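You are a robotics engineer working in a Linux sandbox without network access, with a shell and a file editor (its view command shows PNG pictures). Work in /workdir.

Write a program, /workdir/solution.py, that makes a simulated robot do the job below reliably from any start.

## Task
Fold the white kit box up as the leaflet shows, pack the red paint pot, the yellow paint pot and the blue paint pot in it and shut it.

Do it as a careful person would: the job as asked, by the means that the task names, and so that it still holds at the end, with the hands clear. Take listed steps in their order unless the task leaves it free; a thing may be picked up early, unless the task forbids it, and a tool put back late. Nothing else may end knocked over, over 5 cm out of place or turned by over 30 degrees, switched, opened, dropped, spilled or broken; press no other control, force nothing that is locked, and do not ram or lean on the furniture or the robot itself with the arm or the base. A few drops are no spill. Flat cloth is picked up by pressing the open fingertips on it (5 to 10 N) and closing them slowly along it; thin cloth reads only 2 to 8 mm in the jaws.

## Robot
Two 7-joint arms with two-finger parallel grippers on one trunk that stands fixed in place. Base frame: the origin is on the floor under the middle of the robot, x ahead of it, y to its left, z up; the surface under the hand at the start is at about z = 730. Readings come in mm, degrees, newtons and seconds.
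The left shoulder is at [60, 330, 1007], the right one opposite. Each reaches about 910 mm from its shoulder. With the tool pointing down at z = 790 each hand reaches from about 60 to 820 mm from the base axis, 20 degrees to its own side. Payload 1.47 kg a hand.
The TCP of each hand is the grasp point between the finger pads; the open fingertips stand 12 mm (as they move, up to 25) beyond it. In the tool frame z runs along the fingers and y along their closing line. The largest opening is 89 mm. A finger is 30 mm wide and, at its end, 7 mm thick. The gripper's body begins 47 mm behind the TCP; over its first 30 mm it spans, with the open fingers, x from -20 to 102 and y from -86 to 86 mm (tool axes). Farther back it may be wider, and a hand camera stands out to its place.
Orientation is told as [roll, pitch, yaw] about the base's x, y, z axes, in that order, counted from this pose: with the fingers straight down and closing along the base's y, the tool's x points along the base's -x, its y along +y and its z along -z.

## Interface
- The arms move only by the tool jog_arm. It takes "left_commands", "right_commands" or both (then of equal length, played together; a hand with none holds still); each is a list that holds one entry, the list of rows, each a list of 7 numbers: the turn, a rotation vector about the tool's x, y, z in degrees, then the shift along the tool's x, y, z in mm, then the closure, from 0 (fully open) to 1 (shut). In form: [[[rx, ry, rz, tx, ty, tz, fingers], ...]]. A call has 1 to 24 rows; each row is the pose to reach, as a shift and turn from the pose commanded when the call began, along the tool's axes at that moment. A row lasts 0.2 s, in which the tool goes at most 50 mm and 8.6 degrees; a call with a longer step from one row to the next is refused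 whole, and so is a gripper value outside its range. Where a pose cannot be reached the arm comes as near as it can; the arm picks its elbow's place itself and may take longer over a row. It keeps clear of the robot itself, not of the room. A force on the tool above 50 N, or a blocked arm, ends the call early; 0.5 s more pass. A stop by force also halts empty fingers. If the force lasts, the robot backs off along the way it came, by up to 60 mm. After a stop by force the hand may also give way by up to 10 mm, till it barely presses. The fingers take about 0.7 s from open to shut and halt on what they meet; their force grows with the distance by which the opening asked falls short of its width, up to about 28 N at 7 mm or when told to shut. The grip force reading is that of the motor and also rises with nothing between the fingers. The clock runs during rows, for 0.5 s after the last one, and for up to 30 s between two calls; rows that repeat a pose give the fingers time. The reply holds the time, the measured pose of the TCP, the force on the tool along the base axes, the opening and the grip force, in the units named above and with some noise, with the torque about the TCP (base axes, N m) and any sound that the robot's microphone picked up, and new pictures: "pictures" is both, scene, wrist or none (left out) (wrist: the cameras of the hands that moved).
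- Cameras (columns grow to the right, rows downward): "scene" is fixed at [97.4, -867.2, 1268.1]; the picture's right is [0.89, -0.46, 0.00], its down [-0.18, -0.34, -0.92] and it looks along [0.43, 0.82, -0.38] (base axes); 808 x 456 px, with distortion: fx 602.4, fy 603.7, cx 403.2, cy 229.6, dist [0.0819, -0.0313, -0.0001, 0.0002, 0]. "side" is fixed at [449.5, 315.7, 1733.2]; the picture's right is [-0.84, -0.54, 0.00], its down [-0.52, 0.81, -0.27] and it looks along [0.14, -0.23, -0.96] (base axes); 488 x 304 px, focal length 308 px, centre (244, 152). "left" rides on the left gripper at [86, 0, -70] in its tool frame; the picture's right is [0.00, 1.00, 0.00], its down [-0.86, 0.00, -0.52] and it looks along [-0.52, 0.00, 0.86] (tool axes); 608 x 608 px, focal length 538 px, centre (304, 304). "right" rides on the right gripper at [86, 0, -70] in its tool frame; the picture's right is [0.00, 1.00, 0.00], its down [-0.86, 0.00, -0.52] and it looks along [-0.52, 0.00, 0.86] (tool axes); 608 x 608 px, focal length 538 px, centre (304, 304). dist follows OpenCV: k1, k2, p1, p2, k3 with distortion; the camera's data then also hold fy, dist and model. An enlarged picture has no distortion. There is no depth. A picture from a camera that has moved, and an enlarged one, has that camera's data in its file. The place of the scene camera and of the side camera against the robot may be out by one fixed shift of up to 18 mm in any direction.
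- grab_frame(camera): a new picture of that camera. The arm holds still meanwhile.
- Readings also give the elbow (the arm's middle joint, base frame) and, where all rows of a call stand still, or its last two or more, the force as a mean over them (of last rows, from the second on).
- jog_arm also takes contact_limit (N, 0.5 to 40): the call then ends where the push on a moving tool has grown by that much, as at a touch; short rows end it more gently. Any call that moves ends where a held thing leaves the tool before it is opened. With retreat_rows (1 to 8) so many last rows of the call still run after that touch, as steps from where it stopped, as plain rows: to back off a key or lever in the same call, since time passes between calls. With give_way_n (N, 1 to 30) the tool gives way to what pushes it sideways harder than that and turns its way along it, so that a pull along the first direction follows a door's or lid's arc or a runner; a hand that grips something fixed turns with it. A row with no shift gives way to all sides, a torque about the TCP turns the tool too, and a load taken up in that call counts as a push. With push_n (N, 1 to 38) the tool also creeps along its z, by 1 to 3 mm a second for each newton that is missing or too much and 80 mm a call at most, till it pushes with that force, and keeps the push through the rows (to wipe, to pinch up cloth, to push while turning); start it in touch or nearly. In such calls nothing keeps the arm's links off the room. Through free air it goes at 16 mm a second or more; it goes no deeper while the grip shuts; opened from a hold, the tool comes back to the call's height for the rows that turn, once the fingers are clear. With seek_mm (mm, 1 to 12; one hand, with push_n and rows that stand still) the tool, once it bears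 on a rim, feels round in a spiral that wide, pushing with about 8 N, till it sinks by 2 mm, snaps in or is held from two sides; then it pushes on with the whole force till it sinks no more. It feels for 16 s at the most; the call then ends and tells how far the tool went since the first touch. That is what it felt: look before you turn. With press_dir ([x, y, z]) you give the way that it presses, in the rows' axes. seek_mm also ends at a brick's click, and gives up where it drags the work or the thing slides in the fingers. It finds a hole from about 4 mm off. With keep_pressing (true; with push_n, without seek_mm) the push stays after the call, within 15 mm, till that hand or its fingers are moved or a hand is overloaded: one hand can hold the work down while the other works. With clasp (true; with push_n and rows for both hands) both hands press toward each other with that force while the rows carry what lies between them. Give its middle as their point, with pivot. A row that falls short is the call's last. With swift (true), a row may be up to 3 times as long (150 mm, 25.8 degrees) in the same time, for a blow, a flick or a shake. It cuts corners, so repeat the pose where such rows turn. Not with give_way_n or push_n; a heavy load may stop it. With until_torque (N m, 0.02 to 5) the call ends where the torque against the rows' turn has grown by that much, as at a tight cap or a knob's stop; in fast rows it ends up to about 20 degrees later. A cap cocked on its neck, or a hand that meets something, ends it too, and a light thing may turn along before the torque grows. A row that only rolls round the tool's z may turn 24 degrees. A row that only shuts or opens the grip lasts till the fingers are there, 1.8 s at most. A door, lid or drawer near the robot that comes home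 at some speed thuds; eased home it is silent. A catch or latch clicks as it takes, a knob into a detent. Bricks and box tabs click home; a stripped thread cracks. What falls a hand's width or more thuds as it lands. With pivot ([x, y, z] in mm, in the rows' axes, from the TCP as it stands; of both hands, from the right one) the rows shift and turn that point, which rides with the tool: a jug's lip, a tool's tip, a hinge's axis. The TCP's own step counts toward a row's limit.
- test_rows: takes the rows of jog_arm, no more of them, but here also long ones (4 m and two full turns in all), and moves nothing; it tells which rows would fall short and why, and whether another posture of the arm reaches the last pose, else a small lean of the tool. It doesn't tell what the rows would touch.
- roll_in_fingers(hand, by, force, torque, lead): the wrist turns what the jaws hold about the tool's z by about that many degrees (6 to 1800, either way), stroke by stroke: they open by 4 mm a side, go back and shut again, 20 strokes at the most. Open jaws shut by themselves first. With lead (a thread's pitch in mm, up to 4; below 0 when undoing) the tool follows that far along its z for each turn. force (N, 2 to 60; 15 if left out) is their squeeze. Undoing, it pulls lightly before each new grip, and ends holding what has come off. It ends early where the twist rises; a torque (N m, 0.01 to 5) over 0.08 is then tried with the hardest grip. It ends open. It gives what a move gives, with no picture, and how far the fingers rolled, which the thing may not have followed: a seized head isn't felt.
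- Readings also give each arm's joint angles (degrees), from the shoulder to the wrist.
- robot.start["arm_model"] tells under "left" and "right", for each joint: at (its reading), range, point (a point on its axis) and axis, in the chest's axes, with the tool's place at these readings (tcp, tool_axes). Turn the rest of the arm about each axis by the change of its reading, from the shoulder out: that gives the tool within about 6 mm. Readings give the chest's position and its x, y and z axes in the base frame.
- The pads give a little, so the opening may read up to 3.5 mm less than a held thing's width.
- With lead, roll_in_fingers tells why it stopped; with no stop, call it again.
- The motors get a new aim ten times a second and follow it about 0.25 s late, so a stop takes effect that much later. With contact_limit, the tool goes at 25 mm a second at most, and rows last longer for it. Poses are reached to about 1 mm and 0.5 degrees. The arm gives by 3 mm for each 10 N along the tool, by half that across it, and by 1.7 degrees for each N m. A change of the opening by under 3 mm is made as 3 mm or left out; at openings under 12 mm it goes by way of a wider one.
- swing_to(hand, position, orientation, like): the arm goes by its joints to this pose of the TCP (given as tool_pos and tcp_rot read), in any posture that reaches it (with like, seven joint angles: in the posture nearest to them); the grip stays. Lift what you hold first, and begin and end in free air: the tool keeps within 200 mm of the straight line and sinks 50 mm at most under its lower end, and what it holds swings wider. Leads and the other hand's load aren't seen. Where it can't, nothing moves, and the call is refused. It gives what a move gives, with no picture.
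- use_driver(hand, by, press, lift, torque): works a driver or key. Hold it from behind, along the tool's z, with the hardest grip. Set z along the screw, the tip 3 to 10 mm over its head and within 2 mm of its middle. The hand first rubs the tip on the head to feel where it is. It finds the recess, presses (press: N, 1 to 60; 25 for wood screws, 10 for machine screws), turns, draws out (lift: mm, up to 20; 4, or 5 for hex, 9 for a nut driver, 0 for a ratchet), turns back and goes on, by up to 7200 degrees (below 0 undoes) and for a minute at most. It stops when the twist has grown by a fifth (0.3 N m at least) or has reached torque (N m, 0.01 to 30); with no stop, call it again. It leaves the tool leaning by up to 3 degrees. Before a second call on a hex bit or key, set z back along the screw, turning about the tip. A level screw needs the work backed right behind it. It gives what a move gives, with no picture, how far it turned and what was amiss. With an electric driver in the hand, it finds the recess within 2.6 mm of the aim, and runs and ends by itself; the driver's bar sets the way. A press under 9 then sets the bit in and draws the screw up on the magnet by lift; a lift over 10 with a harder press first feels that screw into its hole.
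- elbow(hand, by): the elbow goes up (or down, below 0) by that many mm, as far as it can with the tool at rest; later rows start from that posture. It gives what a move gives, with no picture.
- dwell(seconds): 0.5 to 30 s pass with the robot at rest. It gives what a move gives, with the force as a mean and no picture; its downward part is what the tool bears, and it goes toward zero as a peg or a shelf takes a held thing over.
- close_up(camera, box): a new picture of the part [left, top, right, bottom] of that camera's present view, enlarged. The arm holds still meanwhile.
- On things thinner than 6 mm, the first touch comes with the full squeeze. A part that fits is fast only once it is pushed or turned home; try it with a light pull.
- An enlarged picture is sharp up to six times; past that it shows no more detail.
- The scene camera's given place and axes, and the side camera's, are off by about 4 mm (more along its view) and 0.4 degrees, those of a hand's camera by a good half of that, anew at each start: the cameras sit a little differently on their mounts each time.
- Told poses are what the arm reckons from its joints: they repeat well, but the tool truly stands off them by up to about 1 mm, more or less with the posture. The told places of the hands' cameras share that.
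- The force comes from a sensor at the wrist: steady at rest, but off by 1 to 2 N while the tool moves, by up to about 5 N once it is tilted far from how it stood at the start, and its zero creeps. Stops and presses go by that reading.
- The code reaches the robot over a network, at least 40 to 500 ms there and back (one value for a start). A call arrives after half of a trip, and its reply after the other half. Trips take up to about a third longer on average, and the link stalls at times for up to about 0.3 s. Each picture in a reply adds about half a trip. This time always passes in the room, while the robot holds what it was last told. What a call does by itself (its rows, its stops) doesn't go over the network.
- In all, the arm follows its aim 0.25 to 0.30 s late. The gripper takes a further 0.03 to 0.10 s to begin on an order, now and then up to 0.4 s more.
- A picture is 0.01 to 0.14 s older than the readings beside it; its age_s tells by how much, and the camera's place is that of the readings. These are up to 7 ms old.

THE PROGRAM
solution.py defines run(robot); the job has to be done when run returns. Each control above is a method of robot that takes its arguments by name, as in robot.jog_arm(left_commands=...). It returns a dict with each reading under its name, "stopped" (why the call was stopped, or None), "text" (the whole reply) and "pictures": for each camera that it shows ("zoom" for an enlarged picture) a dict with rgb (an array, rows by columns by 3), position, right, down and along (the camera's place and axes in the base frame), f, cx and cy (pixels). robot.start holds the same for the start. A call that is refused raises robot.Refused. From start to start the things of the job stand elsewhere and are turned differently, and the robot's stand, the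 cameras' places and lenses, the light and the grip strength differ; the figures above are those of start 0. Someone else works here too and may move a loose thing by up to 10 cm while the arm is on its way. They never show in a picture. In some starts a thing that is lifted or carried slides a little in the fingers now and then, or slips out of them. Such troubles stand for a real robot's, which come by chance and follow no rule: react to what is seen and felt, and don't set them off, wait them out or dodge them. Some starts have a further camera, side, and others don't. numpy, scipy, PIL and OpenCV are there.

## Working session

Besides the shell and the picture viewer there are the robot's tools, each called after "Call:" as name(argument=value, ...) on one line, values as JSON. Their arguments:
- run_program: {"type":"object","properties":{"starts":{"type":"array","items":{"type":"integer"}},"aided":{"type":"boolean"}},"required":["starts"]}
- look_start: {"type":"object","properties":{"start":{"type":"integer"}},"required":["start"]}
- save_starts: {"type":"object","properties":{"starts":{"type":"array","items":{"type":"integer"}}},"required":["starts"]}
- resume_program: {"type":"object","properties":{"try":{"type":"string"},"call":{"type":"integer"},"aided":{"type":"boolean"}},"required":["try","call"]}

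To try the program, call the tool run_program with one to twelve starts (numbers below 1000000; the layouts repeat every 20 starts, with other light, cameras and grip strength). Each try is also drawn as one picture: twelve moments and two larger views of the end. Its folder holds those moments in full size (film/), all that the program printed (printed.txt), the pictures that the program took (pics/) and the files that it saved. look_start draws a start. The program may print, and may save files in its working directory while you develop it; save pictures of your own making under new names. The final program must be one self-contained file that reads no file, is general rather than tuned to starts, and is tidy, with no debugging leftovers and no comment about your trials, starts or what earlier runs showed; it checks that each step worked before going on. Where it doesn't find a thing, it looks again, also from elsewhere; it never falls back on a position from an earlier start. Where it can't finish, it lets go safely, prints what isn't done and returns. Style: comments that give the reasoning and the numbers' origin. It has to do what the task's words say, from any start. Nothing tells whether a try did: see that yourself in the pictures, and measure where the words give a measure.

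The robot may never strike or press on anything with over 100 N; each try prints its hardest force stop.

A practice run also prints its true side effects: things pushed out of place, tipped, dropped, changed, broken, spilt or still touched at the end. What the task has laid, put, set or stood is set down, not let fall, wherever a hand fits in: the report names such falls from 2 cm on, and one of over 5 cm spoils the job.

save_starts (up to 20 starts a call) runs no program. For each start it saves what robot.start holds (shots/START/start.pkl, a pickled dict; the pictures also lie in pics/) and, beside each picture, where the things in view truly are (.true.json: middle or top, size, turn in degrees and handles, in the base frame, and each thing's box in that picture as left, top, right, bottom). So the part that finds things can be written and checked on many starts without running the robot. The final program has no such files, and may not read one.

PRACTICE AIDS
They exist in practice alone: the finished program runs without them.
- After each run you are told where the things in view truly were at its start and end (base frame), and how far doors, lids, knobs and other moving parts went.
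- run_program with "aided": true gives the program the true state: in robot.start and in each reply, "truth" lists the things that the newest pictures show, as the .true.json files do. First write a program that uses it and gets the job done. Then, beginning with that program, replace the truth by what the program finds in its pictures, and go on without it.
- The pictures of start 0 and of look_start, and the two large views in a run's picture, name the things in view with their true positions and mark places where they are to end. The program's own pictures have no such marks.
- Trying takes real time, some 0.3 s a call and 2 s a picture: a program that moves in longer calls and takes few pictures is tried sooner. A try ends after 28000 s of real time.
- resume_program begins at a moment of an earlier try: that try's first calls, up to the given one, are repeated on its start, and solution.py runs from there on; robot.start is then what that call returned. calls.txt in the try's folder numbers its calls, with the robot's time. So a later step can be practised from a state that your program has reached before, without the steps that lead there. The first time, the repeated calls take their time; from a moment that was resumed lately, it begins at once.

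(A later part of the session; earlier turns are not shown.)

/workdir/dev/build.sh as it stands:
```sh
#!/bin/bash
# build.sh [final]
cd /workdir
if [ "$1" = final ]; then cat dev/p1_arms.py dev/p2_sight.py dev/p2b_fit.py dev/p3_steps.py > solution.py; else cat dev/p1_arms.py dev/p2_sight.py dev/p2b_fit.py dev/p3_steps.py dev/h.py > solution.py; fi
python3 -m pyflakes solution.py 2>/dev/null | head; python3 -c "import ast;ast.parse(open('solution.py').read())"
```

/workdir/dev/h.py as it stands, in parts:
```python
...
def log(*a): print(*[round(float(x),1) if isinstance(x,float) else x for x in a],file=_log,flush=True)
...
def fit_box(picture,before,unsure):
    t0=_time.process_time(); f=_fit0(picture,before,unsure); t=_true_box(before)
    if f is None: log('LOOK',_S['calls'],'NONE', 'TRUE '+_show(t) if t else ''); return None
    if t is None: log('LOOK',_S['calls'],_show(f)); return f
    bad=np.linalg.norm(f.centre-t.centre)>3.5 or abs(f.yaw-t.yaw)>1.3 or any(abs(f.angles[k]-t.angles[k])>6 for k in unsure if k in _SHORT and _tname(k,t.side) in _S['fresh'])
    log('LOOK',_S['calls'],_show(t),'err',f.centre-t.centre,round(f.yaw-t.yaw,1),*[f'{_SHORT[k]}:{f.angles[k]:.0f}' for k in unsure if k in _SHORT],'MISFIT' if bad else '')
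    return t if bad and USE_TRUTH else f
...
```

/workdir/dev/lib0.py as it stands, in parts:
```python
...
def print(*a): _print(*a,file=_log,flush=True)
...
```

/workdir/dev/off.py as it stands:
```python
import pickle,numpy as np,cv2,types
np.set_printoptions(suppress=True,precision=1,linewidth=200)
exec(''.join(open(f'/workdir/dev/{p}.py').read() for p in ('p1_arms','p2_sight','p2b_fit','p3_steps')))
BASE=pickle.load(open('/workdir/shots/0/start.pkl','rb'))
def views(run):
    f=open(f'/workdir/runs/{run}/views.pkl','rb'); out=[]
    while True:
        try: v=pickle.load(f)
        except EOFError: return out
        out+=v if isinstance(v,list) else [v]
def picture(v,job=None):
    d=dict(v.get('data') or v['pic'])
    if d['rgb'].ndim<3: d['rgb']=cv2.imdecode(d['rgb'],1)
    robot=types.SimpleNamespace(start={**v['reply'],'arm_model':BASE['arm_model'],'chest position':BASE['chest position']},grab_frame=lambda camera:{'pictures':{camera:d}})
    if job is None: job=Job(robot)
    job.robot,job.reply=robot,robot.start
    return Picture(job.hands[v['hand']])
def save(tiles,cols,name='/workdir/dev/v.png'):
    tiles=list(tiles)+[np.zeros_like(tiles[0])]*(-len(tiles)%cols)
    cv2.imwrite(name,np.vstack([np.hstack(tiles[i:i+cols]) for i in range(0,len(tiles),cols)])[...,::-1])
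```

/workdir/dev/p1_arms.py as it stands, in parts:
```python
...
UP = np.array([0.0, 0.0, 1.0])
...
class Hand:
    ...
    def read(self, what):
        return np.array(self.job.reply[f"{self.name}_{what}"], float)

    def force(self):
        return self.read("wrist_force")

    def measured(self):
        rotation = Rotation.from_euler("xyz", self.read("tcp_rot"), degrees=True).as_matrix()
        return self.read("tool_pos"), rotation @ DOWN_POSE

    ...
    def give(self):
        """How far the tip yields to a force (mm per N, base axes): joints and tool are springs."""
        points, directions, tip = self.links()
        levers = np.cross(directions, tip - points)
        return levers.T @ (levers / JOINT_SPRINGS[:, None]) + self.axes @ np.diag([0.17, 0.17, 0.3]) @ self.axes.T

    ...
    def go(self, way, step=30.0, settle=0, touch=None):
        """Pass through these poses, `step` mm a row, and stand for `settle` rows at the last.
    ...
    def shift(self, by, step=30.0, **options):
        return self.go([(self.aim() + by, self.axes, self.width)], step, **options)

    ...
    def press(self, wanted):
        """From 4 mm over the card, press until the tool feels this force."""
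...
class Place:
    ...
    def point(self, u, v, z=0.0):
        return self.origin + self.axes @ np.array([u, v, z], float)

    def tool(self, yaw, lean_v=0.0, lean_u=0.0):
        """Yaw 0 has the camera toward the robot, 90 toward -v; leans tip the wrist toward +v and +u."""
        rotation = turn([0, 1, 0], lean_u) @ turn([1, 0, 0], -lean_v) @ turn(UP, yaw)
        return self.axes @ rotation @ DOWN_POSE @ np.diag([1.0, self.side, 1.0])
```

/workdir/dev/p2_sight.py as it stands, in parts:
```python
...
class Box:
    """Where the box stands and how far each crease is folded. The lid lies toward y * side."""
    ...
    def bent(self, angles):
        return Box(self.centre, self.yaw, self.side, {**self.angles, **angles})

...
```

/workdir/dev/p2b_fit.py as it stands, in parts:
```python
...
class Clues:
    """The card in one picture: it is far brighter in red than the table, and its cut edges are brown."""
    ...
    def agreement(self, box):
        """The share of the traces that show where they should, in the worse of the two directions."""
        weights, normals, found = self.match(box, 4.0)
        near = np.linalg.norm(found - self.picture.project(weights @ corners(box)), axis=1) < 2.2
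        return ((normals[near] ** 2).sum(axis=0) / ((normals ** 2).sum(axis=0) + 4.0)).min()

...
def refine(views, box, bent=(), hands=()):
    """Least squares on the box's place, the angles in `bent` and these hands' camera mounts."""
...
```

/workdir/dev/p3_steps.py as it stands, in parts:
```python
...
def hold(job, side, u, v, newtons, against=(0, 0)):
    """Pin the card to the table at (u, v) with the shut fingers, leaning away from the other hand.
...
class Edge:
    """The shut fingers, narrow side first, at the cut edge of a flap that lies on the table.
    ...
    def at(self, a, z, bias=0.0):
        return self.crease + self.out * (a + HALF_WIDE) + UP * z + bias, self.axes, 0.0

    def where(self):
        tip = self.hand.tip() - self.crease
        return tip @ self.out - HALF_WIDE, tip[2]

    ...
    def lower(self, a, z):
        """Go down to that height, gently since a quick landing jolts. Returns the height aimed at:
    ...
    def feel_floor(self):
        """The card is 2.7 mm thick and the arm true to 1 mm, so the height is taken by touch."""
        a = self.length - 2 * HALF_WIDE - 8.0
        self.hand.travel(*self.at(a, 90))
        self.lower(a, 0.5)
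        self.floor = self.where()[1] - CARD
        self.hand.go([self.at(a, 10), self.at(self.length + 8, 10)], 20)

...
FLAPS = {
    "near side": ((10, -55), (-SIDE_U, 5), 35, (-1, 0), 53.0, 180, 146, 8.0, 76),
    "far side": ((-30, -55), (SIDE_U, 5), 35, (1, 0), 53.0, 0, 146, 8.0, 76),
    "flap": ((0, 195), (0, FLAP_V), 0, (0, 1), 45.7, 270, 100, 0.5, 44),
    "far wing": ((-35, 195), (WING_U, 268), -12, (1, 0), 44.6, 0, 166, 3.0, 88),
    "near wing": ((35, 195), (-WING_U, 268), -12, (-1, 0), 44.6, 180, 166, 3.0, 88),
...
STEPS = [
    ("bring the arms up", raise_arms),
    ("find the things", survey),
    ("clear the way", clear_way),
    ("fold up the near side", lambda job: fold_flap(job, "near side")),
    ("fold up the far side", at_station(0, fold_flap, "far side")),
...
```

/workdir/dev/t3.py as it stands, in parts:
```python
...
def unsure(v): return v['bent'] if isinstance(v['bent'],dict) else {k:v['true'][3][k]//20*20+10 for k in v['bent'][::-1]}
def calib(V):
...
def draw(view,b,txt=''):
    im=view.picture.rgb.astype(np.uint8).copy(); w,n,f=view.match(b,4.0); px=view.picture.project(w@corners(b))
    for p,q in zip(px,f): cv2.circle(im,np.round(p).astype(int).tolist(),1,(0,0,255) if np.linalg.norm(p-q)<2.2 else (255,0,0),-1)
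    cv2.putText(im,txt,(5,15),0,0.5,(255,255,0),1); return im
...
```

```bash
cd /workdir && cat dev/p2_sight.py | sed -n 120,215p; cat dev/p2b_fit.py; cat dev/t3.py
```

```text
        self.position = np.array(data["position"], float)
        self.axes = np.array([data["right"], data["down"], data["along"]], float)
        self.focal, self.middle = data["f"], np.array([data["cx"], data["cy"]]) - 0.5
        rays = self.rays(np.mgrid[1.5:self.rgb.shape[1]:4, 1.5:self.rgb.shape[0]:4].T, self.axes)
        rays /= np.linalg.norm(rays, axis=2, keepdims=True)
        centres, radii = (np.array(values) for values in zip(*self.robot_balls()))
        centres -= self.position
        hidden = rays @ centres.T > np.sqrt(np.maximum((centres ** 2).sum(1) - radii ** 2, 1.0))
        self.seen = np.kron(~hidden.any(axis=2), np.ones((4, 4))).astype(np.uint8)

    def robot_balls(self):
        for hand in self.hand.job.hands.values():
            tcp, axes = hand.measured()
            half, length = hand.read("width") / 2, tip_length(hand.read("width"))
            balls = [(x, sign * (half + y), length - z, radius) for sign in (1, -1) for x in (9, -9)
                     for y, z, radius in ((3, 5, 10), (5, 18, 12), (6, 32, 13), (12, 48, 18))]
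            if hand is not self.hand:
                balls += HAND_BALLS + [(0, sign * (half + 28), length - 66, 26) for sign in (1, -1)]
                joints = hand.links()[0]
                for a, b in ((joints[1], joints[3]), (joints[3], joints[5])):
                    yield from ((point, ARM_RADIUS) for point in np.linspace(a, b, 8))
            yield from ((tcp + axes @ ball[:3], ball[3]) for ball in balls)

    def lens(self, mount=None):
        """The camera's place and axes, put right for its error on the mount."""
        mount = self.hand.mount if mount is None else mount
        return self.position + mount[:3] @ self.axes, Rotation.from_rotvec(mount[3:], degrees=True).as_matrix() @ self.axes

    def project(self, points, mount=None):
        position, axes = self.lens(mount)
        local = (points - position) @ axes.T
        return self.middle + self.focal * local[..., :2] / np.maximum(local[..., 2:], 1.0)

    def rays(self, pixels, axes):
        return (np.asarray(pixels) - self.middle) / self.focal @ axes[:2] + axes[2]

    def on_level(self, pixels, height):
        """Where the rays through these pixels meet that height."""
        position, axes = self.lens()
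        rays = self.rays(pixels, axes)
        return position + rays * (height - position[2]) / rays[..., 2:]

    def sample(self, image, pixels):
        """The image's values at these pixels (an array of rows); 0 outside it."""
        return cv2.remap(image, pixels.astype(np.float32), None, cv2.INTER_LINEAR)

    def table_top(self):
        """Where the green top shows. All else is grey or white, whatever the colour cast."""
        red, green, blue = cv2.split(cv2.GaussianBlur(self.rgb, (0, 0), 2.0) + 10.0)
        greenness = np.clip(128.0 + 200.0 * np.log(green / red), 0, 255).astype(np.uint8)
        limit, _ = cv2.threshold(greenness[self.seen > 0], 0, 1, cv2.THRESH_OTSU)
        return ((greenness > limit) & (blue < 1.3 * green) & (self.seen > 0)).astype(np.uint8)

    def pots(self):
        """The pots in view, by their lids: discs of a strong colour and of the right size."""
        red, green, blue = cv2.split(cv2.GaussianBlur(self.rgb, (0, 0), 1.0) + 8.0)
        lids = {"red": (red > 1.6 * green) & (red > 1.4 * blue) & (green < 1.35 * blue),
                "yellow": (red > 1.6 * blue) & (green > 1.55 * blue) & (red < 1.5 * green) & (green > 90),
                "blue": (blue > 1.4 * green) & (blue > 1.8 * red)}
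        found = {}
        for colour, mask in lids.items():
            mask = cv2.morphologyEx(mask.astype(np.uint8), cv2.MORPH_OPEN, np.ones((5, 5), np.uint8))
            for outline in cv2.findContours(mask, cv2.RETR_EXTERNAL, cv2.CHAIN_APPROX_NONE)[0]:
                # The lid's coloured rim shows too, so its outline is taken 3 mm under the top.
                rim = self.on_level(outline[:, 0], TABLE + POT_HIGH - 3.0)[:, :2].astype(np.float32)
                centre, radius = cv2.minEnclosingCircle(rim)
                if 0.85 < radius / POT_RADIUS < 1.3 and cv2.contourArea(rim) > 0.72 * np.pi * radius ** 2:
                    found[colour] = np.append(centre, TABLE)
        return found


class TableTop:
    """The bare part of the table, its near edge, and how far back the leaflet leaves it free."""

    def __init__(self, pictures, box, pots):
        bare = np.max([picture.sample(picture.table_top(), picture.project(PLAN)) for picture in pictures], axis=0)
        bare = cv2.morphologyEx(bare, cv2.MORPH_OPEN, np.ones((3, 3), np.uint8))
        rows = np.flatnonzero(bare.sum(axis=1) * CELL > 200.0)
        if not len(rows):
            raise Trouble("the table is not to be seen")
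        self.edge = PLAN[rows[0], 0, 0] - CELL
        bare |= fill(bare.shape, [cells(slab.reshape(-1, 3)) for slab in box.slabs()])
        for pot in pots.values():
            cv2.circle(bare, np.round(cells(pot)).astype(int).tolist(), int(45.0 / CELL), 1, -1)
        bare[:rows[0]] = 0
        self.bare = cv2.morphologyEx(bare, cv2.MORPH_CLOSE, np.ones((7, 7), np.uint8))    # flecks of paint
        # The hands work behind the box from y = 150 to 330.
        lane = self.bare[rows[0] + int(200.0 / CELL):, (PLAN[0, :, 1] > 150.0) & (PLAN[0, :, 1] < 330.0)]
        self.back = PLAN[rows[0], 0, 0] + 200.0 + CELL * np.cumprod(lane.mean(axis=1) > 0.9).sum()



# ------------------------------------------------------------------- fitting the model to a picture

def cut_edges(name):
    """The pairs of corners of a panel between which it is cut, not creased."""
    outline = np.array(PANELS[name][3], float)
    creases = [(at, out) for panel, (parent, at, out, _) in PANELS.items() if parent and name in (panel, parent)]
    pairs = [(k, (k + 1) % len(outline)) for k in range(len(outline))]
    return [pair for pair in pairs if all(np.abs((outline[list(pair)] - at) @ out).max() > 0.1 for at, out in creases)]


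CUT_EDGES = [cut_edges(name) for name in PANELS]


def corners(box):
    return np.concatenate([slab.reshape(-1, 3) for slab in box.slabs()])


class Clues:
    """The card in one picture: it is far brighter in red than the table, and its cut edges are brown."""

    def __init__(self, picture):
        self.picture = picture
        red, _, blue = cv2.split(cv2.GaussianBlur(picture.rgb, (0, 0), 0.9) + 6.0)
        table = picture.table_top()
        self.bright = red / np.median(red[table > 0])           # table 1, floor 1.2, shaded card 1.5, card 2.3
        warmth = np.log(red / blue)
        self.brown = np.clip(warmth - np.median(warmth[self.bright > np.percentile(self.bright, 95)]), 0.0, 0.5)
        self.rim = cv2.morphologyEx(self.brown, cv2.MORPH_TOPHAT, np.ones((11, 11), np.uint8))
        # From -1 (surely not card) to 1; 0 where the robot hides the view.
        self.card = (np.clip((self.bright - 1.35) / 0.25, -1.0, 1.0) * (1 - table) - table) * picture.seen

    def cover(self, box):
        return fill(self.card.shape, [self.picture.project(slab.reshape(-1, 3)) for slab in box.slabs()])

    def traces(self, box):
        """Points 6 px apart on the box's outline and on the cut edges that face the camera.

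        Returns each as weights of the model's corners, its normal in the picture, and whether it
        lies on a cut edge."""
        points = corners(box)
        pixels, one = self.picture.project(points), np.eye(len(points))
        lines, first = [], 0
        for slab, cuts in zip(box.slabs(), CUT_EDGES):
            count, middle, facing = slab.shape[1], slab.mean(axis=(0, 1)), []
            for a, b in cuts:
                spot = slab[:, [a, b]].mean(axis=(0, 1))
                out, sight = np.cross(slab[0, b] - slab[0, a], slab[1, a] - slab[0, a]), self.picture.position - spot
                if np.sign(out @ (spot - middle)) * out @ sight > 0.5 * np.linalg.norm(out) * np.linalg.norm(sight):
                    facing.append({a, b})
                    lines.append((*((one[first + k] + one[first + count + k]) / 2 for k in (a, b)), True))
            hull = cv2.convexHull(pixels[first:first + 2 * count].astype(np.float32), returnPoints=False)[:, 0]
            lines += [(one[first + a], one[first + b], False) for a, b in zip(hull, np.roll(hull, -1))
                      if {a % count, b % count} not in facing]
            first += 2 * count
        weights, normals, on_cut = [], [], []
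        for start, end, cut in lines:
            run = (end - start) @ pixels
            length = np.linalg.norm(run)
            for share in np.arange(4.0, min(length, 900.0) - 3.0, 6.0) / length:
                weights.append(start + share * (end - start))
                normals.append([run[1] / length, -run[0] / length])
                on_cut.append(cut)
        weights, normals, on_cut = np.array(weights), np.array(normals), np.array(on_cut)
        across = self.picture.project(weights @ points)[:, None] + normals[:, None] * np.array([[-5.0], [3.0], [7.0]])
        keep = (self.picture.sample(self.picture.seen, across).all(axis=1)
                & (on_cut | ~self.picture.sample(self.cover(box), across)[:, 1:].any(axis=1)))
        return weights[keep], normals[keep], on_cut[keep]

    def match(self, box, reach):
        """The traces, and the pixel within `reach` along the normal where each really is (or NaN)."""
        weights, normals, on_cut = self.traces(box)
        if len(weights) < 10:
            return weights, normals, np.full(normals.shape, np.nan)
        pixels = self.picture.project(weights @ corners(box))
        steps = np.arange(-reach, reach + 0.1, 0.25)

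        def profile(image, shift):
            return np.mean([self.picture.sample(image, (pixels + along * normals[:, ::-1] * [1, -1])[:, None]
                                                + normals[:, None] * (steps + shift)[:, None])
                            for along in (-2.0, 0.0, 2.0)], axis=0)

        # Strength 1 is a fifth of a clean edge's drop in brightness, or a third of a cut edge's brown.
        strength = np.where(on_cut[:, None], (profile(self.rim, -1.0) + profile(self.rim, 1.0)) / 0.2,
                            (profile(self.bright, -1.5) - profile(self.bright, 1.5)) / 0.2)
        best = (strength * (1.0 - 0.3 * (steps / (reach + 4.0)) ** 2)).argmax(axis=1)
        found = (strength.max(axis=1) > 1.0) & (best > 0) & (best < len(steps) - 1)
        return weights, normals, pixels + normals * np.where(found, steps[best], np.nan)[:, None]

    def agreement(self, box):
        """The share of the traces that show where they should, in the worse of the two directions."""
        weights, normals, found = self.match(box, 4.0)
        near = np.linalg.norm(found - self.picture.project(weights @ corners(box)), axis=1) < 2.2
        return ((normals[near] ** 2).sum(axis=0) / ((normals ** 2).sum(axis=0) + 4.0)).min()

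    def score(self, box):
        """How much card the model covers, plus the brown on its cut edges (6 by 8 px a point)."""
        weights, _, on_cut = self.traces(box)
        rim = self.picture.sample(cv2.dilate(self.rim, np.ones((5, 5), np.uint8)),
                                  self.picture.project(weights @ corners(box))[None])[0] if len(weights) else on_cut
        return (self.card * self.cover(box)).sum() + 48.0 * np.clip(rim[on_cut] / 0.2 - 0.3, None, 1.0).sum()


def refine(views, box, bent=(), hands=()):
    """Least squares on the box's place, the angles in `bent` and these hands' camera mounts."""
    start = np.r_[box.centre, box.yaw, [box.angles[name] for name in bent], np.ravel([hand.mount for hand in hands])]
    # A mount is true to about 2.5 mm and 0.25 degrees; the other bounds only steady what is not seen.
    prior = np.r_[start[:3 + len(bent)], np.zeros(6 * len(hands))]
    spread = np.r_[20.0, 20.0, 10.0, [12.0] * len(bent), np.tile([2.5] * 3 + [0.25] * 3, len(hands))] / 3.0

    def model(values):
        for hand, mount in zip(hands, values[3 + len(bent):].reshape(-1, 6)):
            hand.mount = mount
        return box.moved(values[:2], values[2]).bent(dict(zip(bent, values[3:])))

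    def misses(values, matches):
        points = corners(model(values))
        return np.concatenate([((view.picture.project(weights @ points) - found) * normals).sum(axis=1)
                               for view, (weights, normals, found) in zip(views, matches)])

    values = start
    for reach in (16.0, 12.0, 8.0, 5.0, 4.0):
        matches = [view.match(model(values), reach) for view in views]
        for _ in range(3):
            miss = misses(values, matches)
            slopes = np.array([(misses(values + step, matches) - miss) / 0.05 for step in 0.05 * np.eye(len(values))]).T
            slopes, miss = slopes[np.isfinite(miss)], miss[np.isfinite(miss)]
            weighted = slopes.T / (1.0 + (4.0 * miss / reach) ** 2)         # Cauchy weights, against strays
            values = values - np.linalg.solve(weighted @ slopes + np.diag(spread ** -2),
                                              weighted @ miss + (values - prior) / spread ** 2)
    return model(values)


def search(views, box, yaws):
    """Slide the box's outline over the plan at each of these yaws; returns (score, box) of the best.

    Card inside the outline counts for it and card just outside against it, so the leaflet's wide
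    white face scores nothing."""
    card = np.clip(sum(view.picture.sample(view.card, view.picture.project(PLAN)) for view in views), -1.0, 1.0)
    results = []
    for yaw in yaws:
        turned = box.moved(box.centre, yaw)
        shadows = [views[0].picture.on_level(views[0].picture.project(slab.reshape(-1, 3)), TABLE) for slab in turned.slabs()]
        outline = fill((281, 281), [cells(shadow) - cells(turned.centre) + 140.0 for shadow in shadows]).astype(np.float32)
        scores = cv2.filter2D(card, -1, outline - cv2.GaussianBlur(outline, (0, 0), 15.0 / CELL), borderType=cv2.BORDER_CONSTANT)
        results.append((scores.max(), turned.moved(PLAN[np.unravel_index(scores.argmax(), scores.shape)][:2], yaw)))
    return max(results, key=lambda result: result[0])


def find_blank(pictures):
    """The flat blank, whichever way its lid lies."""
    views = [Clues(picture) for picture in pictures]
    _, box = max((search(views, Box((500.0, 150.0), 0.0, side), np.arange(-87.0, 90.0, 3.0)) for side in (1, -1)),
                 key=lambda result: result[0])
    box = refine(views, box)
    if max(view.agreement(box) for view in views) < 0.5:
        raise Trouble("the blank is not to be seen")
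    return box


def fit_mounts(pictures, box):
    views = [Clues(picture) for picture in pictures]
    box = refine(views, box, hands=list({picture.hand: None for picture in pictures}))
    if sorted(view.agreement(box) for view in views)[1] < 0.6:
        raise Trouble("the pictures of the blank do not agree")
    return box


def fit_box(picture, before, unsure):
    """The box near where it was, or else anywhere in the picture; None if the model fits nowhere.

    `unsure` has the creases to be measured, each with the angle that is expected of it."""
    view, box = Clues(picture), before.bent(unsure)
    for moved in (False, True):
        if moved:
            box = search([view], box, box.yaw + np.arange(-36.0, 37.0, 3.0))[1]
        fit = refine([view], box)
        fit = max(fit, fit.bent(before.angles), key=view.score)
        for name in unsure:
            best = max((fit.bent({name: angle}) for angle in np.arange(0.0, 125.0, 3.0)), key=view.score)
            if view.score(best) > view.score(fit) + 100.0:      # a hidden panel is left as it is
                fit = best
        fit = refine([view], fit, list(unsure))
        if view.agreement(fit) > 0.6:
            return fit
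    return None

from off import *
import sys,time
SH={'near side':'NS','far side':'FS','near back ear':'NBE','far back ear':'FBE','near front ear':'NFE','far front ear':'FFE','front wall':'FW','wall top':'WT','inner wall':'IW','back wall':'BW','lid':'LID','near wing':'NW','far wing':'FWG','flap':'LF'}
def unsure(v): return v['bent'] if isinstance(v['bent'],dict) else {k:v['true'][3][k]//20*20+10 for k in v['bent'][::-1]}
def calib(V):
    job=None; P=[]
    S=[v for v in V if v['who'] in('overlook<survey','calibrate<survey')][:6]
    for v in S: p=picture(v,job); job=p.hand.job; P.append(p)
    t=time.time(); b=find_blank(P[:2]); t1=time.time(); T=Box(*S[0]['true'])
    print('blank',b.centre-T.centre,round(b.yaw-T.yaw,2),b.side==T.side,round(t1-t,1),'s')
    b=fit_mounts(P,b); np.set_printoptions(precision=2)
    print('mounts',b.centre-T.centre,round(b.yaw-T.yaw,2),[h.mount for h in job.hands.values()],[round(Clues(p).agreement(b),2) for p in P],round(time.time()-t1,1),'s'); np.set_printoptions(precision=1)
    return job,b
def draw(view,b,txt=''):
    im=view.picture.rgb.astype(np.uint8).copy(); w,n,f=view.match(b,4.0); px=view.picture.project(w@corners(b))
    for p,q in zip(px,f): cv2.circle(im,np.round(p).astype(int).tolist(),1,(0,0,255) if np.linalg.norm(p-q)<2.2 else (255,0,0),-1)
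    cv2.putText(im,txt,(5,15),0,0.5,(255,255,0),1); return im
if __name__=='__main__':
  for run in sys.argv[1].split(','):
    V=views(run); job,b=calib(V); T=[]; want=[int(a) for a in sys.argv[2].split(',')] if len(sys.argv)>2 else None
    for v in V:
        if not v['who'].startswith('look') or (want and v['call'] not in want): continue
        p=picture(v,job); tr=Box(*v['true']); pr=Box(*v['prior']); t=time.time(); f=fit_box(p,pr,unsure(v)); t=time.time()-t
        view=Clues(p)
        if f is None: print(v['call'],'NONE',round(view.agreement(refine([view],tr,list(v['bent']))),2),v['bent'])
        else: print(v['call'],v['hand'][0],f.centre-tr.centre,round(f.yaw-tr.yaw,1),'ag',round(view.agreement(f),2),' '.join(f'{SH[k]} {f.angles[k]:.0f}/{tr.angles[k]:.0f}' for k in v['bent']),f'{t:.1f}s')
        if want: T.append(draw(view,f or tr,str(v['call'])))
    if want: save(T,3)
```

```bash
cd /workdir && for s in 20 22 23 30 37; do echo == $s; grep -E "MISFIT|NONE|^STEP" runs/044_start$s/log.txt | grep -B1 -E "MISFIT|NONE" | cut -c1-200; done; cd dev; python3 t3.py 044_start33 416,418,438
```

```text
== 20
STEP 16 shut the lid call 377 t 781.7
LOOK 431 (567.0,30.0,1.0) NS=90 FS=89 NBE=90 FBE=87 NFE=90 FFE=90 FW=90 WT=88 IW=91 BW=55 LID=94 NW=96 FWG=97 LF=85 err [ 0.7 -0.4] -0.5 BW:87 LID:112 MISFIT
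== 22
STEP 16 shut the lid call 425 t 888.2
LOOK 478 NONE TRUE (428.0,27.0,1.0) NS=90 FS=89 NBE=90 FBE=87 NFE=90 FFE=90 FW=90 WT=88 IW=91 BW=55 LID=94 NW=95 FWG=98 LF=85
LOOK 480 (428.0,27.0,1.0) NS=89 FS=89 NBE=90 FBE=90 NFE=90 FFE=90 FW=90 WT=88 IW=91 BW=88 LID=94 NW=95 FWG=97 LF=85 err [-0.5 -1.5] -0.0 FW:89 WT:87 IW:93 BW:87 LID:97 LF:71 NS:90 NBE:86 NFE:90 NW:95 
== 23
STEP 8 fold and lock the front wall call 152 t 377.5
LOOK 202 NONE TRUE (511.0,187.0,1.3) NS=89 FS=89 NBE=88 FBE=88 NFE=90 FFE=90 FW=90 WT=86 IW=93
--
STEP 16 shut the lid call 363 t 851.6
LOOK 416 (519.0,29.0,1.0) NS=90 FS=89 NBE=90 FBE=88 NFE=90 FFE=90 FW=90 WT=88 IW=91 BW=55 LID=94 NW=96 FWG=97 LF=85 err [ 1.6 -0.3] -0.2 BW:87 LID:103 MISFIT
== 30
STEP 8 fold and lock the front wall call 151 t 340.2
LOOK 200 (425.0,185.0,1.0) NS=89 FS=89 NBE=86 FBE=88 NFE=90 FFE=90 FW=90 WT=86 IW=94 err [-0.6  0.2] -0.1 FW:128 NS:90 FS:88 MISFIT
--
STEP 15 count the pots call 352 t 741.7
LOOK 355 NONE TRUE (432.0,30.0,1.0) NS=89 FS=89 NBE=86 FBE=87 NFE=90 FFE=90 FW=128 WT=84 IW=96 NW=98 FWG=97 LF=55
STEP 16 shut the lid call 358 t 751.9
LOOK 361 NONE TRUE (432.0,30.0,0.7) NS=89 FS=89 NBE=86 FBE=87 NFE=90 FFE=90 FW=90 WT=84 IW=96 LID=-6 NW=100 FWG=100 LF=55
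LOOK 363 (432.0,30.0,0.8) NS=89 FS=89 NBE=86 FBE=87 NFE=90 FFE=90 FW=90 WT=84 IW=96 NW=100 FWG=100 LF=63 err [-0.   0.9] -0.3 FW:89 WT:84 IW:93 BW:11 LID:-10 LF:63 NS:88 NBE:85 NFE:90 NW:100 FS:89 FBE
LOOK 391 (431.0,32.0,1.0) NS=89 FS=89 NBE=86 FBE=88 NFE=90 FFE=90 FW=90 WT=88 IW=91 BW=36 LID=-10 NW=100 FWG=100 LF=54 err [0.1 1.1] -0.3 BW:62 LID:-24 MISFIT
LOOK 413 (429.0,34.0,1.0) NS=90 FS=89 NBE=90 FBE=87 NFE=90 FFE=90 FW=90 WT=88 IW=91 BW=55 LID=94 NW=97 FWG=97 LF=85 err [1.4 2. ] -0.4 BW:87 LID:103 MISFIT
== 37
STEP 16 shut the lid call 357 t 720.0
LOOK 410 (567.0,29.0,2.0) NS=90 FS=89 NBE=90 FBE=88 NFE=90 FFE=90 FW=90 WT=88 IW=91 BW=55 LID=94 NW=96 FWG=96 LF=85 err [ 3.6 -0.4] -0.5 BW:87 LID:103 MISFIT
blank [ 1.2 -2.1] -0.01 True 1.0 s
mounts [-1.88  0.38] 0.03 [array([ 1.41,  2.35,  0.49,  0.03, -0.17, -0.09]), array([-0.88, -0.19,  1.2 ,  0.13, -0.04,  0.1 ])] [np.float64(0.93), np.float64(0.9), np.float64(0.92), np.float64(0.91), np.float64(0.92), np.float64(0.92)] 0.7 s
416 r [-0.6  1.2] -0.1 ag 0.71 BW 87/55 LID 57/95 1.0s
418 l [-1.2  0.5] 0.3 ag 0.63  0.2s
438 r [-0.8  1.2] -0.2 ag 0.7 BW 87/55 LID 58/95 1.1s
```

View /workdir/dev/v.png

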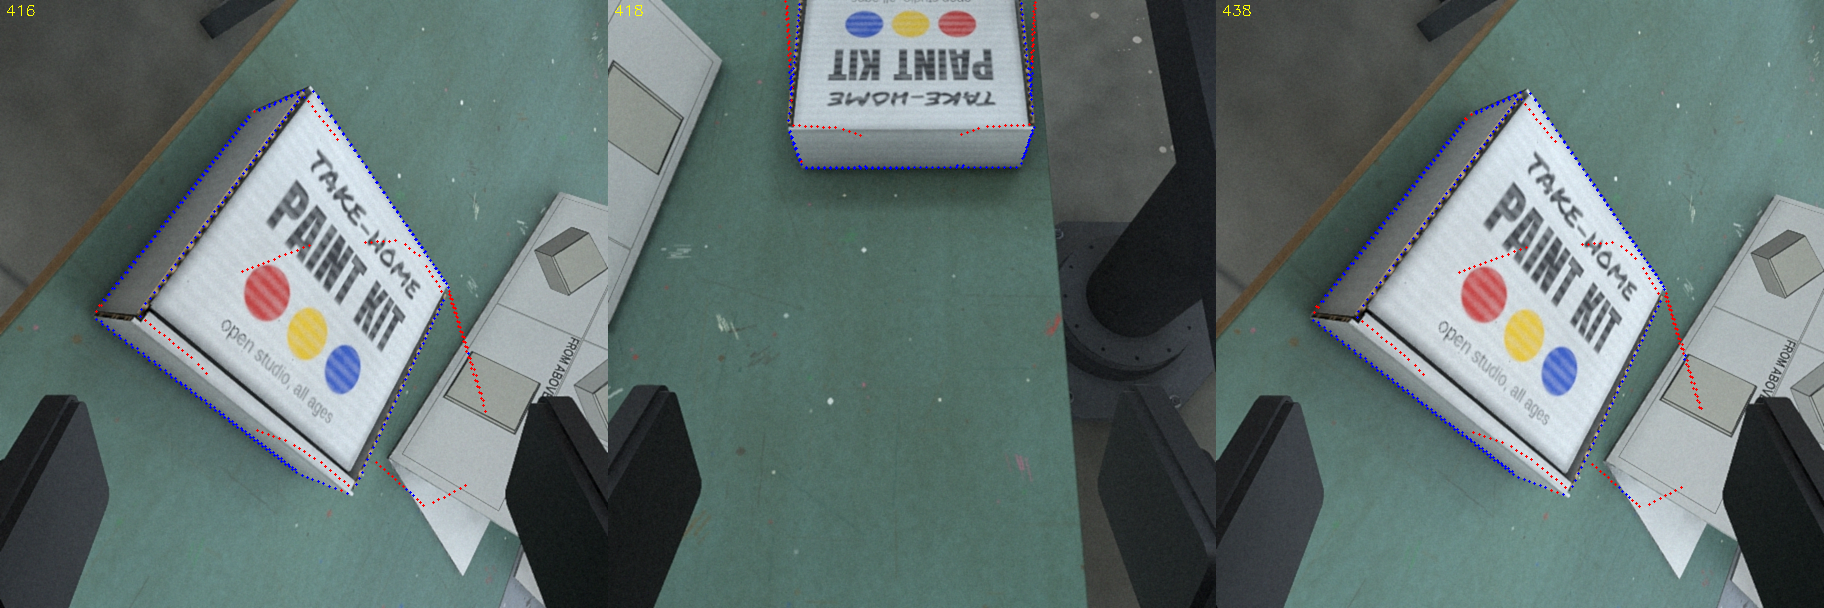

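```bash
cd /workdir/dev && cat off.py && python3 - <<'E'
from t3 import *
T=[]
for run,calls in (('044_start30',(200,391,413)),('044_start23',(202,)),('044_start22',(478,)),('044_start20',(431,))):
    V=views(run); job,b=calib(V)
    for v in V:
        if v['who'].startswith('look') and v['call'] in calls:
            p=picture(v,job); tr=Box(*v['true']); pr=Box(*v['prior']); f=fit_box(p,pr,unsure(v)); view=Clues(p)
            g=f or refine([view],pr.bent(unsure(v)))
            print(run,v['call'],f is not None,view.agreement(g)); T.append(draw(view,g,run+' '+str(v['call'])))
save(T,3)
E
```

```text
import pickle,numpy as np,cv2,types
np.set_printoptions(suppress=True,precision=1,linewidth=200)
exec(''.join(open(f'/workdir/dev/{p}.py').read() for p in ('p1_arms','p2_sight','p2b_fit','p3_steps')))
BASE=pickle.load(open('/workdir/shots/0/start.pkl','rb'))
def views(run):
    f=open(f'/workdir/runs/{run}/views.pkl','rb'); out=[]
    while True:
        try: v=pickle.load(f)
        except EOFError: return out
        out+=v if isinstance(v,list) else [v]
def picture(v,job=None):
    d=dict(v.get('data') or v['pic'])
    if d['rgb'].ndim<3: d['rgb']=cv2.imdecode(d['rgb'],1)
    robot=types.SimpleNamespace(start={**v['reply'],'arm_model':BASE['arm_model'],'chest position':BASE['chest position']},grab_frame=lambda camera:{'pictures':{camera:d}})
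    if job is None: job=Job(robot)
    job.robot,job.reply=robot,robot.start
    return Picture(job.hands[v['hand']])
def save(tiles,cols,name='/workdir/dev/v.png'):
    tiles=list(tiles)+[np.zeros_like(tiles[0])]*(-len(tiles)%cols)
    cv2.imwrite(name,np.vstack([np.hstack(tiles[i:i+cols]) for i in range(0,len(tiles),cols)])[...,::-1])
blank [ 0.5 -0.7] -0.24 True 1.0 s
mounts [0.29 1.07] -0.39 [array([-1.43,  1.09,  1.16,  0.03, -0.11, -0.13]), array([1.9 , 0.95, 6.07, 0.12, 0.01, 0.09])] [np.float64(0.93), np.float64(0.86), np.float64(0.9), np.float64(0.91), np.float64(0.92), np.float64(0.93)] 0.7 s
044_start30 200 True 0.7330177866350893
044_start30 391 True 0.8086425784621655
044_start30 413 True 0.7992555663246251
blank [-2.6 -0.1] -0.78 True 1.0 s
mounts [ 0.1  -0.27] -0.54 [array([-0.86, -0.4 , -0.12,  0.02,  0.05,  0.14]), array([ 2.01,  0.98,  1.08, -0.06, -0.16, -0.09])] [np.float64(0.95), np.float64(0.84), np.float64(0.93), np.float64(0.91), np.float64(0.9), np.float64(0.92)] 0.7 s
044_start23 202 False 0.7596483701934805
blank [-3.2 -0.2] 0.32 True 1.0 s
mounts [-0.05 -0.38] 0.46 [array([-1.96,  0.4 , -0.39, -0.01,  0.08,  0.13]), array([-1.25,  0.22,  3.49, -0.09,  0.22,  0.29])] [np.float64(0.96), np.float64(0.85), np.float64(0.92), np.float64(0.91), np.float64(0.92), np.float64(0.92)] 0.7 s
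044_start22 478 False 0.43723547568230536
blank [ 1.6 -1. ] -0.16 True 1.0 s
mounts [ 0.73 -0.28] -0.39 [array([-0.98, -1.05,  5.6 , -0.09, -0.11,  0.05]), array([ 0.34, -1.95,  2.68, -0.1 ,  0.06, -0.01])] [np.float64(0.94), np.float64(0.86), np.float64(0.89), np.float64(0.89), np.float64(0.92), np.float64(0.93)] 0.7 s
044_start20 431 True 0.7639678881647008
```

View /workdir/dev/v.png

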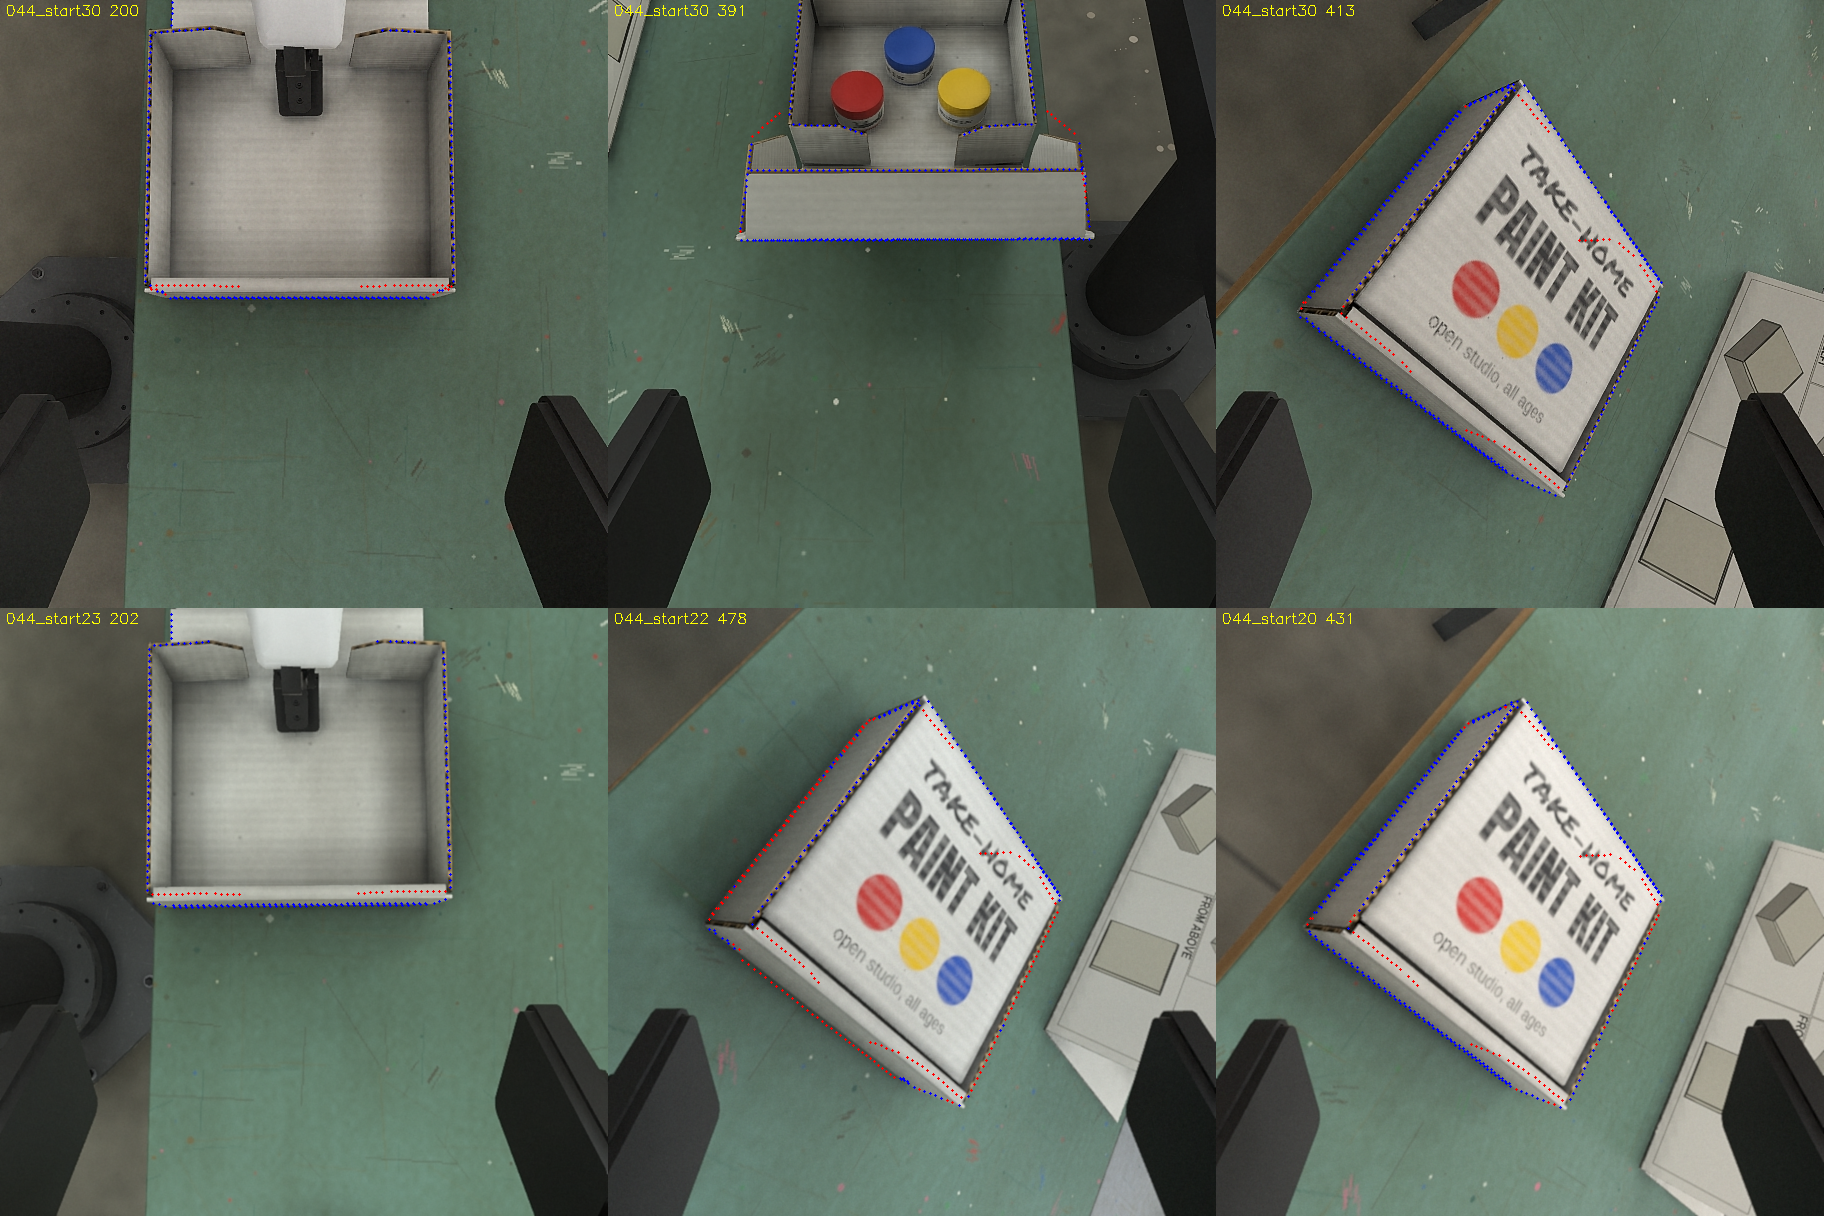

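```bash
cd /workdir && cat > dev/opts.py <<'E'
USE_TRUTH=False; RESUME=[("044_start22",11)]; LAST=11; TRIES=1
INJECT='''
def exp(job):
    held, crease, aside, out, length, yaw, angle, seconds, least = FLAPS["near wing"]
    place = hold(job, 1, *held, 33.0, out); hand=place.worker
    for rep in range(4):
      for var in ('plain','hover','slow','lean','tilt3'):
        axes=place.tool(yaw,-15) if var=='lean' else place.tool(yaw,3) if var=='tilt3' else place.tool(yaw)
        edge = Edge(hand, place.point(*crease), out[0]*place.u, length, axes)
        try:
            edge.feel_floor()
            z=edge.lower(length+8, edge.floor-0.6)
            fz=(hand.force()-edge.free)[2]
            if var=='hover':
                z+=0.3+max(fz,0)*hand.give()[2,2]; hand.go([edge.at(length+8,z)],settle=1)
            dev=np.degrees(Rotation.from_matrix(hand.measured()[1]@edge.axes.T).as_rotvec())
            log('PRE',var,edge.floor,fz,edge.where()[1],hand.force()-edge.free,dev,hand.read('joint angles'),hand.read('elbow'))
            hand.go([edge.at(length-1.5,z)], 1.5 if var=='slow' else 4.0, settle=1)
            log('POST',var,edge.where(),hand.force()-edge.free,hand.read('joint angles'))
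            hand.go([edge.at(length+9,6)],10)
        except Trouble as e:
            log('SPIKE',var); hand.shift(-10*edge.out+10*UP)
            place.holder.unloaded=None; place.holder.shift(4*UP); place.holder.press(25*UP)
    log('give',hand.give())
STEPS[11]=('exp',exp)
'''
E
dev/build.sh
```

```text
(no output)
```

Call:
resume_program(try="044_start22", call=313, aided=false)

```text
start 22: the program ran to its end; ended at 971 s after 179 calls; force stops 4, the hardest at 50 N; side effects: kit box lid is still touched; picture: runs/045_start22/film.png
truly, at the start (base frame, mm): white kit box middle [459.0, 167.0, 731.0], turned -9.0 degrees; red paint pot middle [435.0, -197.0, 744.0], turned -122.0 degrees; white kit box inside top [459.0, 169.0, 733.0], turned -9.0 degrees; yellow paint pot middle [438.0, -99.0, 744.0], turned 18.0 degrees; blue paint pot middle [522.0, -193.0, 744.0], turned 121.0 degrees; white kit box inner wall middle [433.0, -3.0, 731.0], turned to -0.0 degrees (shut 90.0, open 0.0); white kit box left side middle [337.0, 186.0, 731.0], turned to 0.0 degrees (shut 90.0, open 0.0); white kit box back wall middle [476.0, 279.0, 731.0], turned to -0.0 degrees (shut 90.0, open 0.0); white kit box left back ear middle [354.0, 297.0, 731.0], turned to 0.0 degrees (shut 90.0, open 0.0); white kit box wall top middle [438.0, 26.0, 731.0], turned to -0.0 degrees (shut 90.0, open 0.0); white kit box front wall middle [442.0, 55.0, 731.0], turned to -0.0 degrees (shut 90.0, open 0.0); white kit box left front ear middle [321.0, 74.0, 731.0], turned to -0.0 degrees (shut 90.0, open 0.0); white kit box right front ear middle [564.0, 37.0, 731.0], turned to -0.0 degrees (shut 90.0, open 0.0); white kit box right side middle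 [581.0, 149.0, 731.0], turned to 0.0 degrees (shut 90.0, open 0.0); white kit box lid middle [492.0, 386.0, 731.0], turned to 0.0 degrees (shut 90.0, open 0.0); white kit box left lid wing middle [381.0, 406.0, 731.0], turned to 0.0 degrees (shut 90.0, open 0.0)
truly, at the end (base frame, mm): white kit box middle [431.0, 31.0, 732.0], turned 0.0 degrees; red paint pot middle [435.0, -197.0, 744.0], turned -122.0 degrees; white kit box inside top [431.0, 32.0, 733.0], turned 0.0 degrees; yellow paint pot middle [350.0, -168.0, 744.0], turned 18.0 degrees; blue paint pot middle [522.0, -193.0, 744.0], turned 121.0 degrees; white kit box lid middle [431.0, 252.0, 731.0], turned to 0.1 degrees (shut 90.0, open 0.0); white kit box left lid wing middle [318.0, 255.0, 731.0], turned to 0.1 degrees (shut 90.0, open 0.0); white kit box right lid wing middle [520.0, 255.0, 752.0], turned to 97.7 degrees (shut 90.0, open 0.0); white kit box back wall middle [431.0, 144.0, 731.0], turned to -0.1 degrees (shut 90.0, open 0.0); white kit box right back ear middle [499.0, 116.0, 759.0], turned to 86.8 degrees (shut 90.0, open 0.0); white kit box left back ear middle [364.0, 116.0, 759.0], turned to 86.2 degrees (shut 90.0, open 0.0); white kit box lid flap middle [431.0, 346.0, 749.0], turned to 53.7 degrees (shut 90.0, open 0.0); white kit box right side middle [529.0, 31.0, 758.0], turned to 88.9 degrees (shut 90.0, open 0.0); white kit box left side middle [334.0, 30.0, 758.0], turned to 88.9 degrees (shut 90.0, open 0.0); white kit box inner wall middle [432.0, -49.0, 759.0], turned to 95.4 degrees (shut 90.0, open 0.0); white kit box right front ear middle [499.0, -53.0, 759.0], turned to 89.6 degrees (shut 90.0, open 0.0)
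truly, parts that move: white kit box inner wall turns from 90 (shut) to 0 (open) degrees: -0 at the start, -0 to 122.9 on the way, 95.4 at the end; white kit box left side turns from 90 (shut) to 0 (open) degrees: 0 at the start, 0 to 143.7 on the way, 88.9 at the end; white kit box back wall turns from 90 (shut) to 0 (open) degrees: -0 at the start, -0.1 to 0.7 on the way, -0.1 at the end; white kit box left back ear turns from 90 (shut) to 0 (open) degrees: 0 at the start, -20.7 to 162.9 on the way, 86.2 at the end; white kit box wall top turns from 90 (shut) to 0 (open) degrees: -0 at the start, -0 to 88 on the way, 84.3 at the end; white kit box front wall turns from 90 (shut) to 0 (open) degrees: -0 at the start, -0.1 to 90.5 on the way, 89.5 at the end; white kit box left front ear turns from 90 (shut) to 0 (open) degrees: -0 at the start, -20.8 to 162.2 on the way, 89.6 at the end; white kit box right front ear turns from 90 (shut) to 0 (open) degrees: -0 at the start, -14.1 to 164.9 on the way, 89.6 at the end
```

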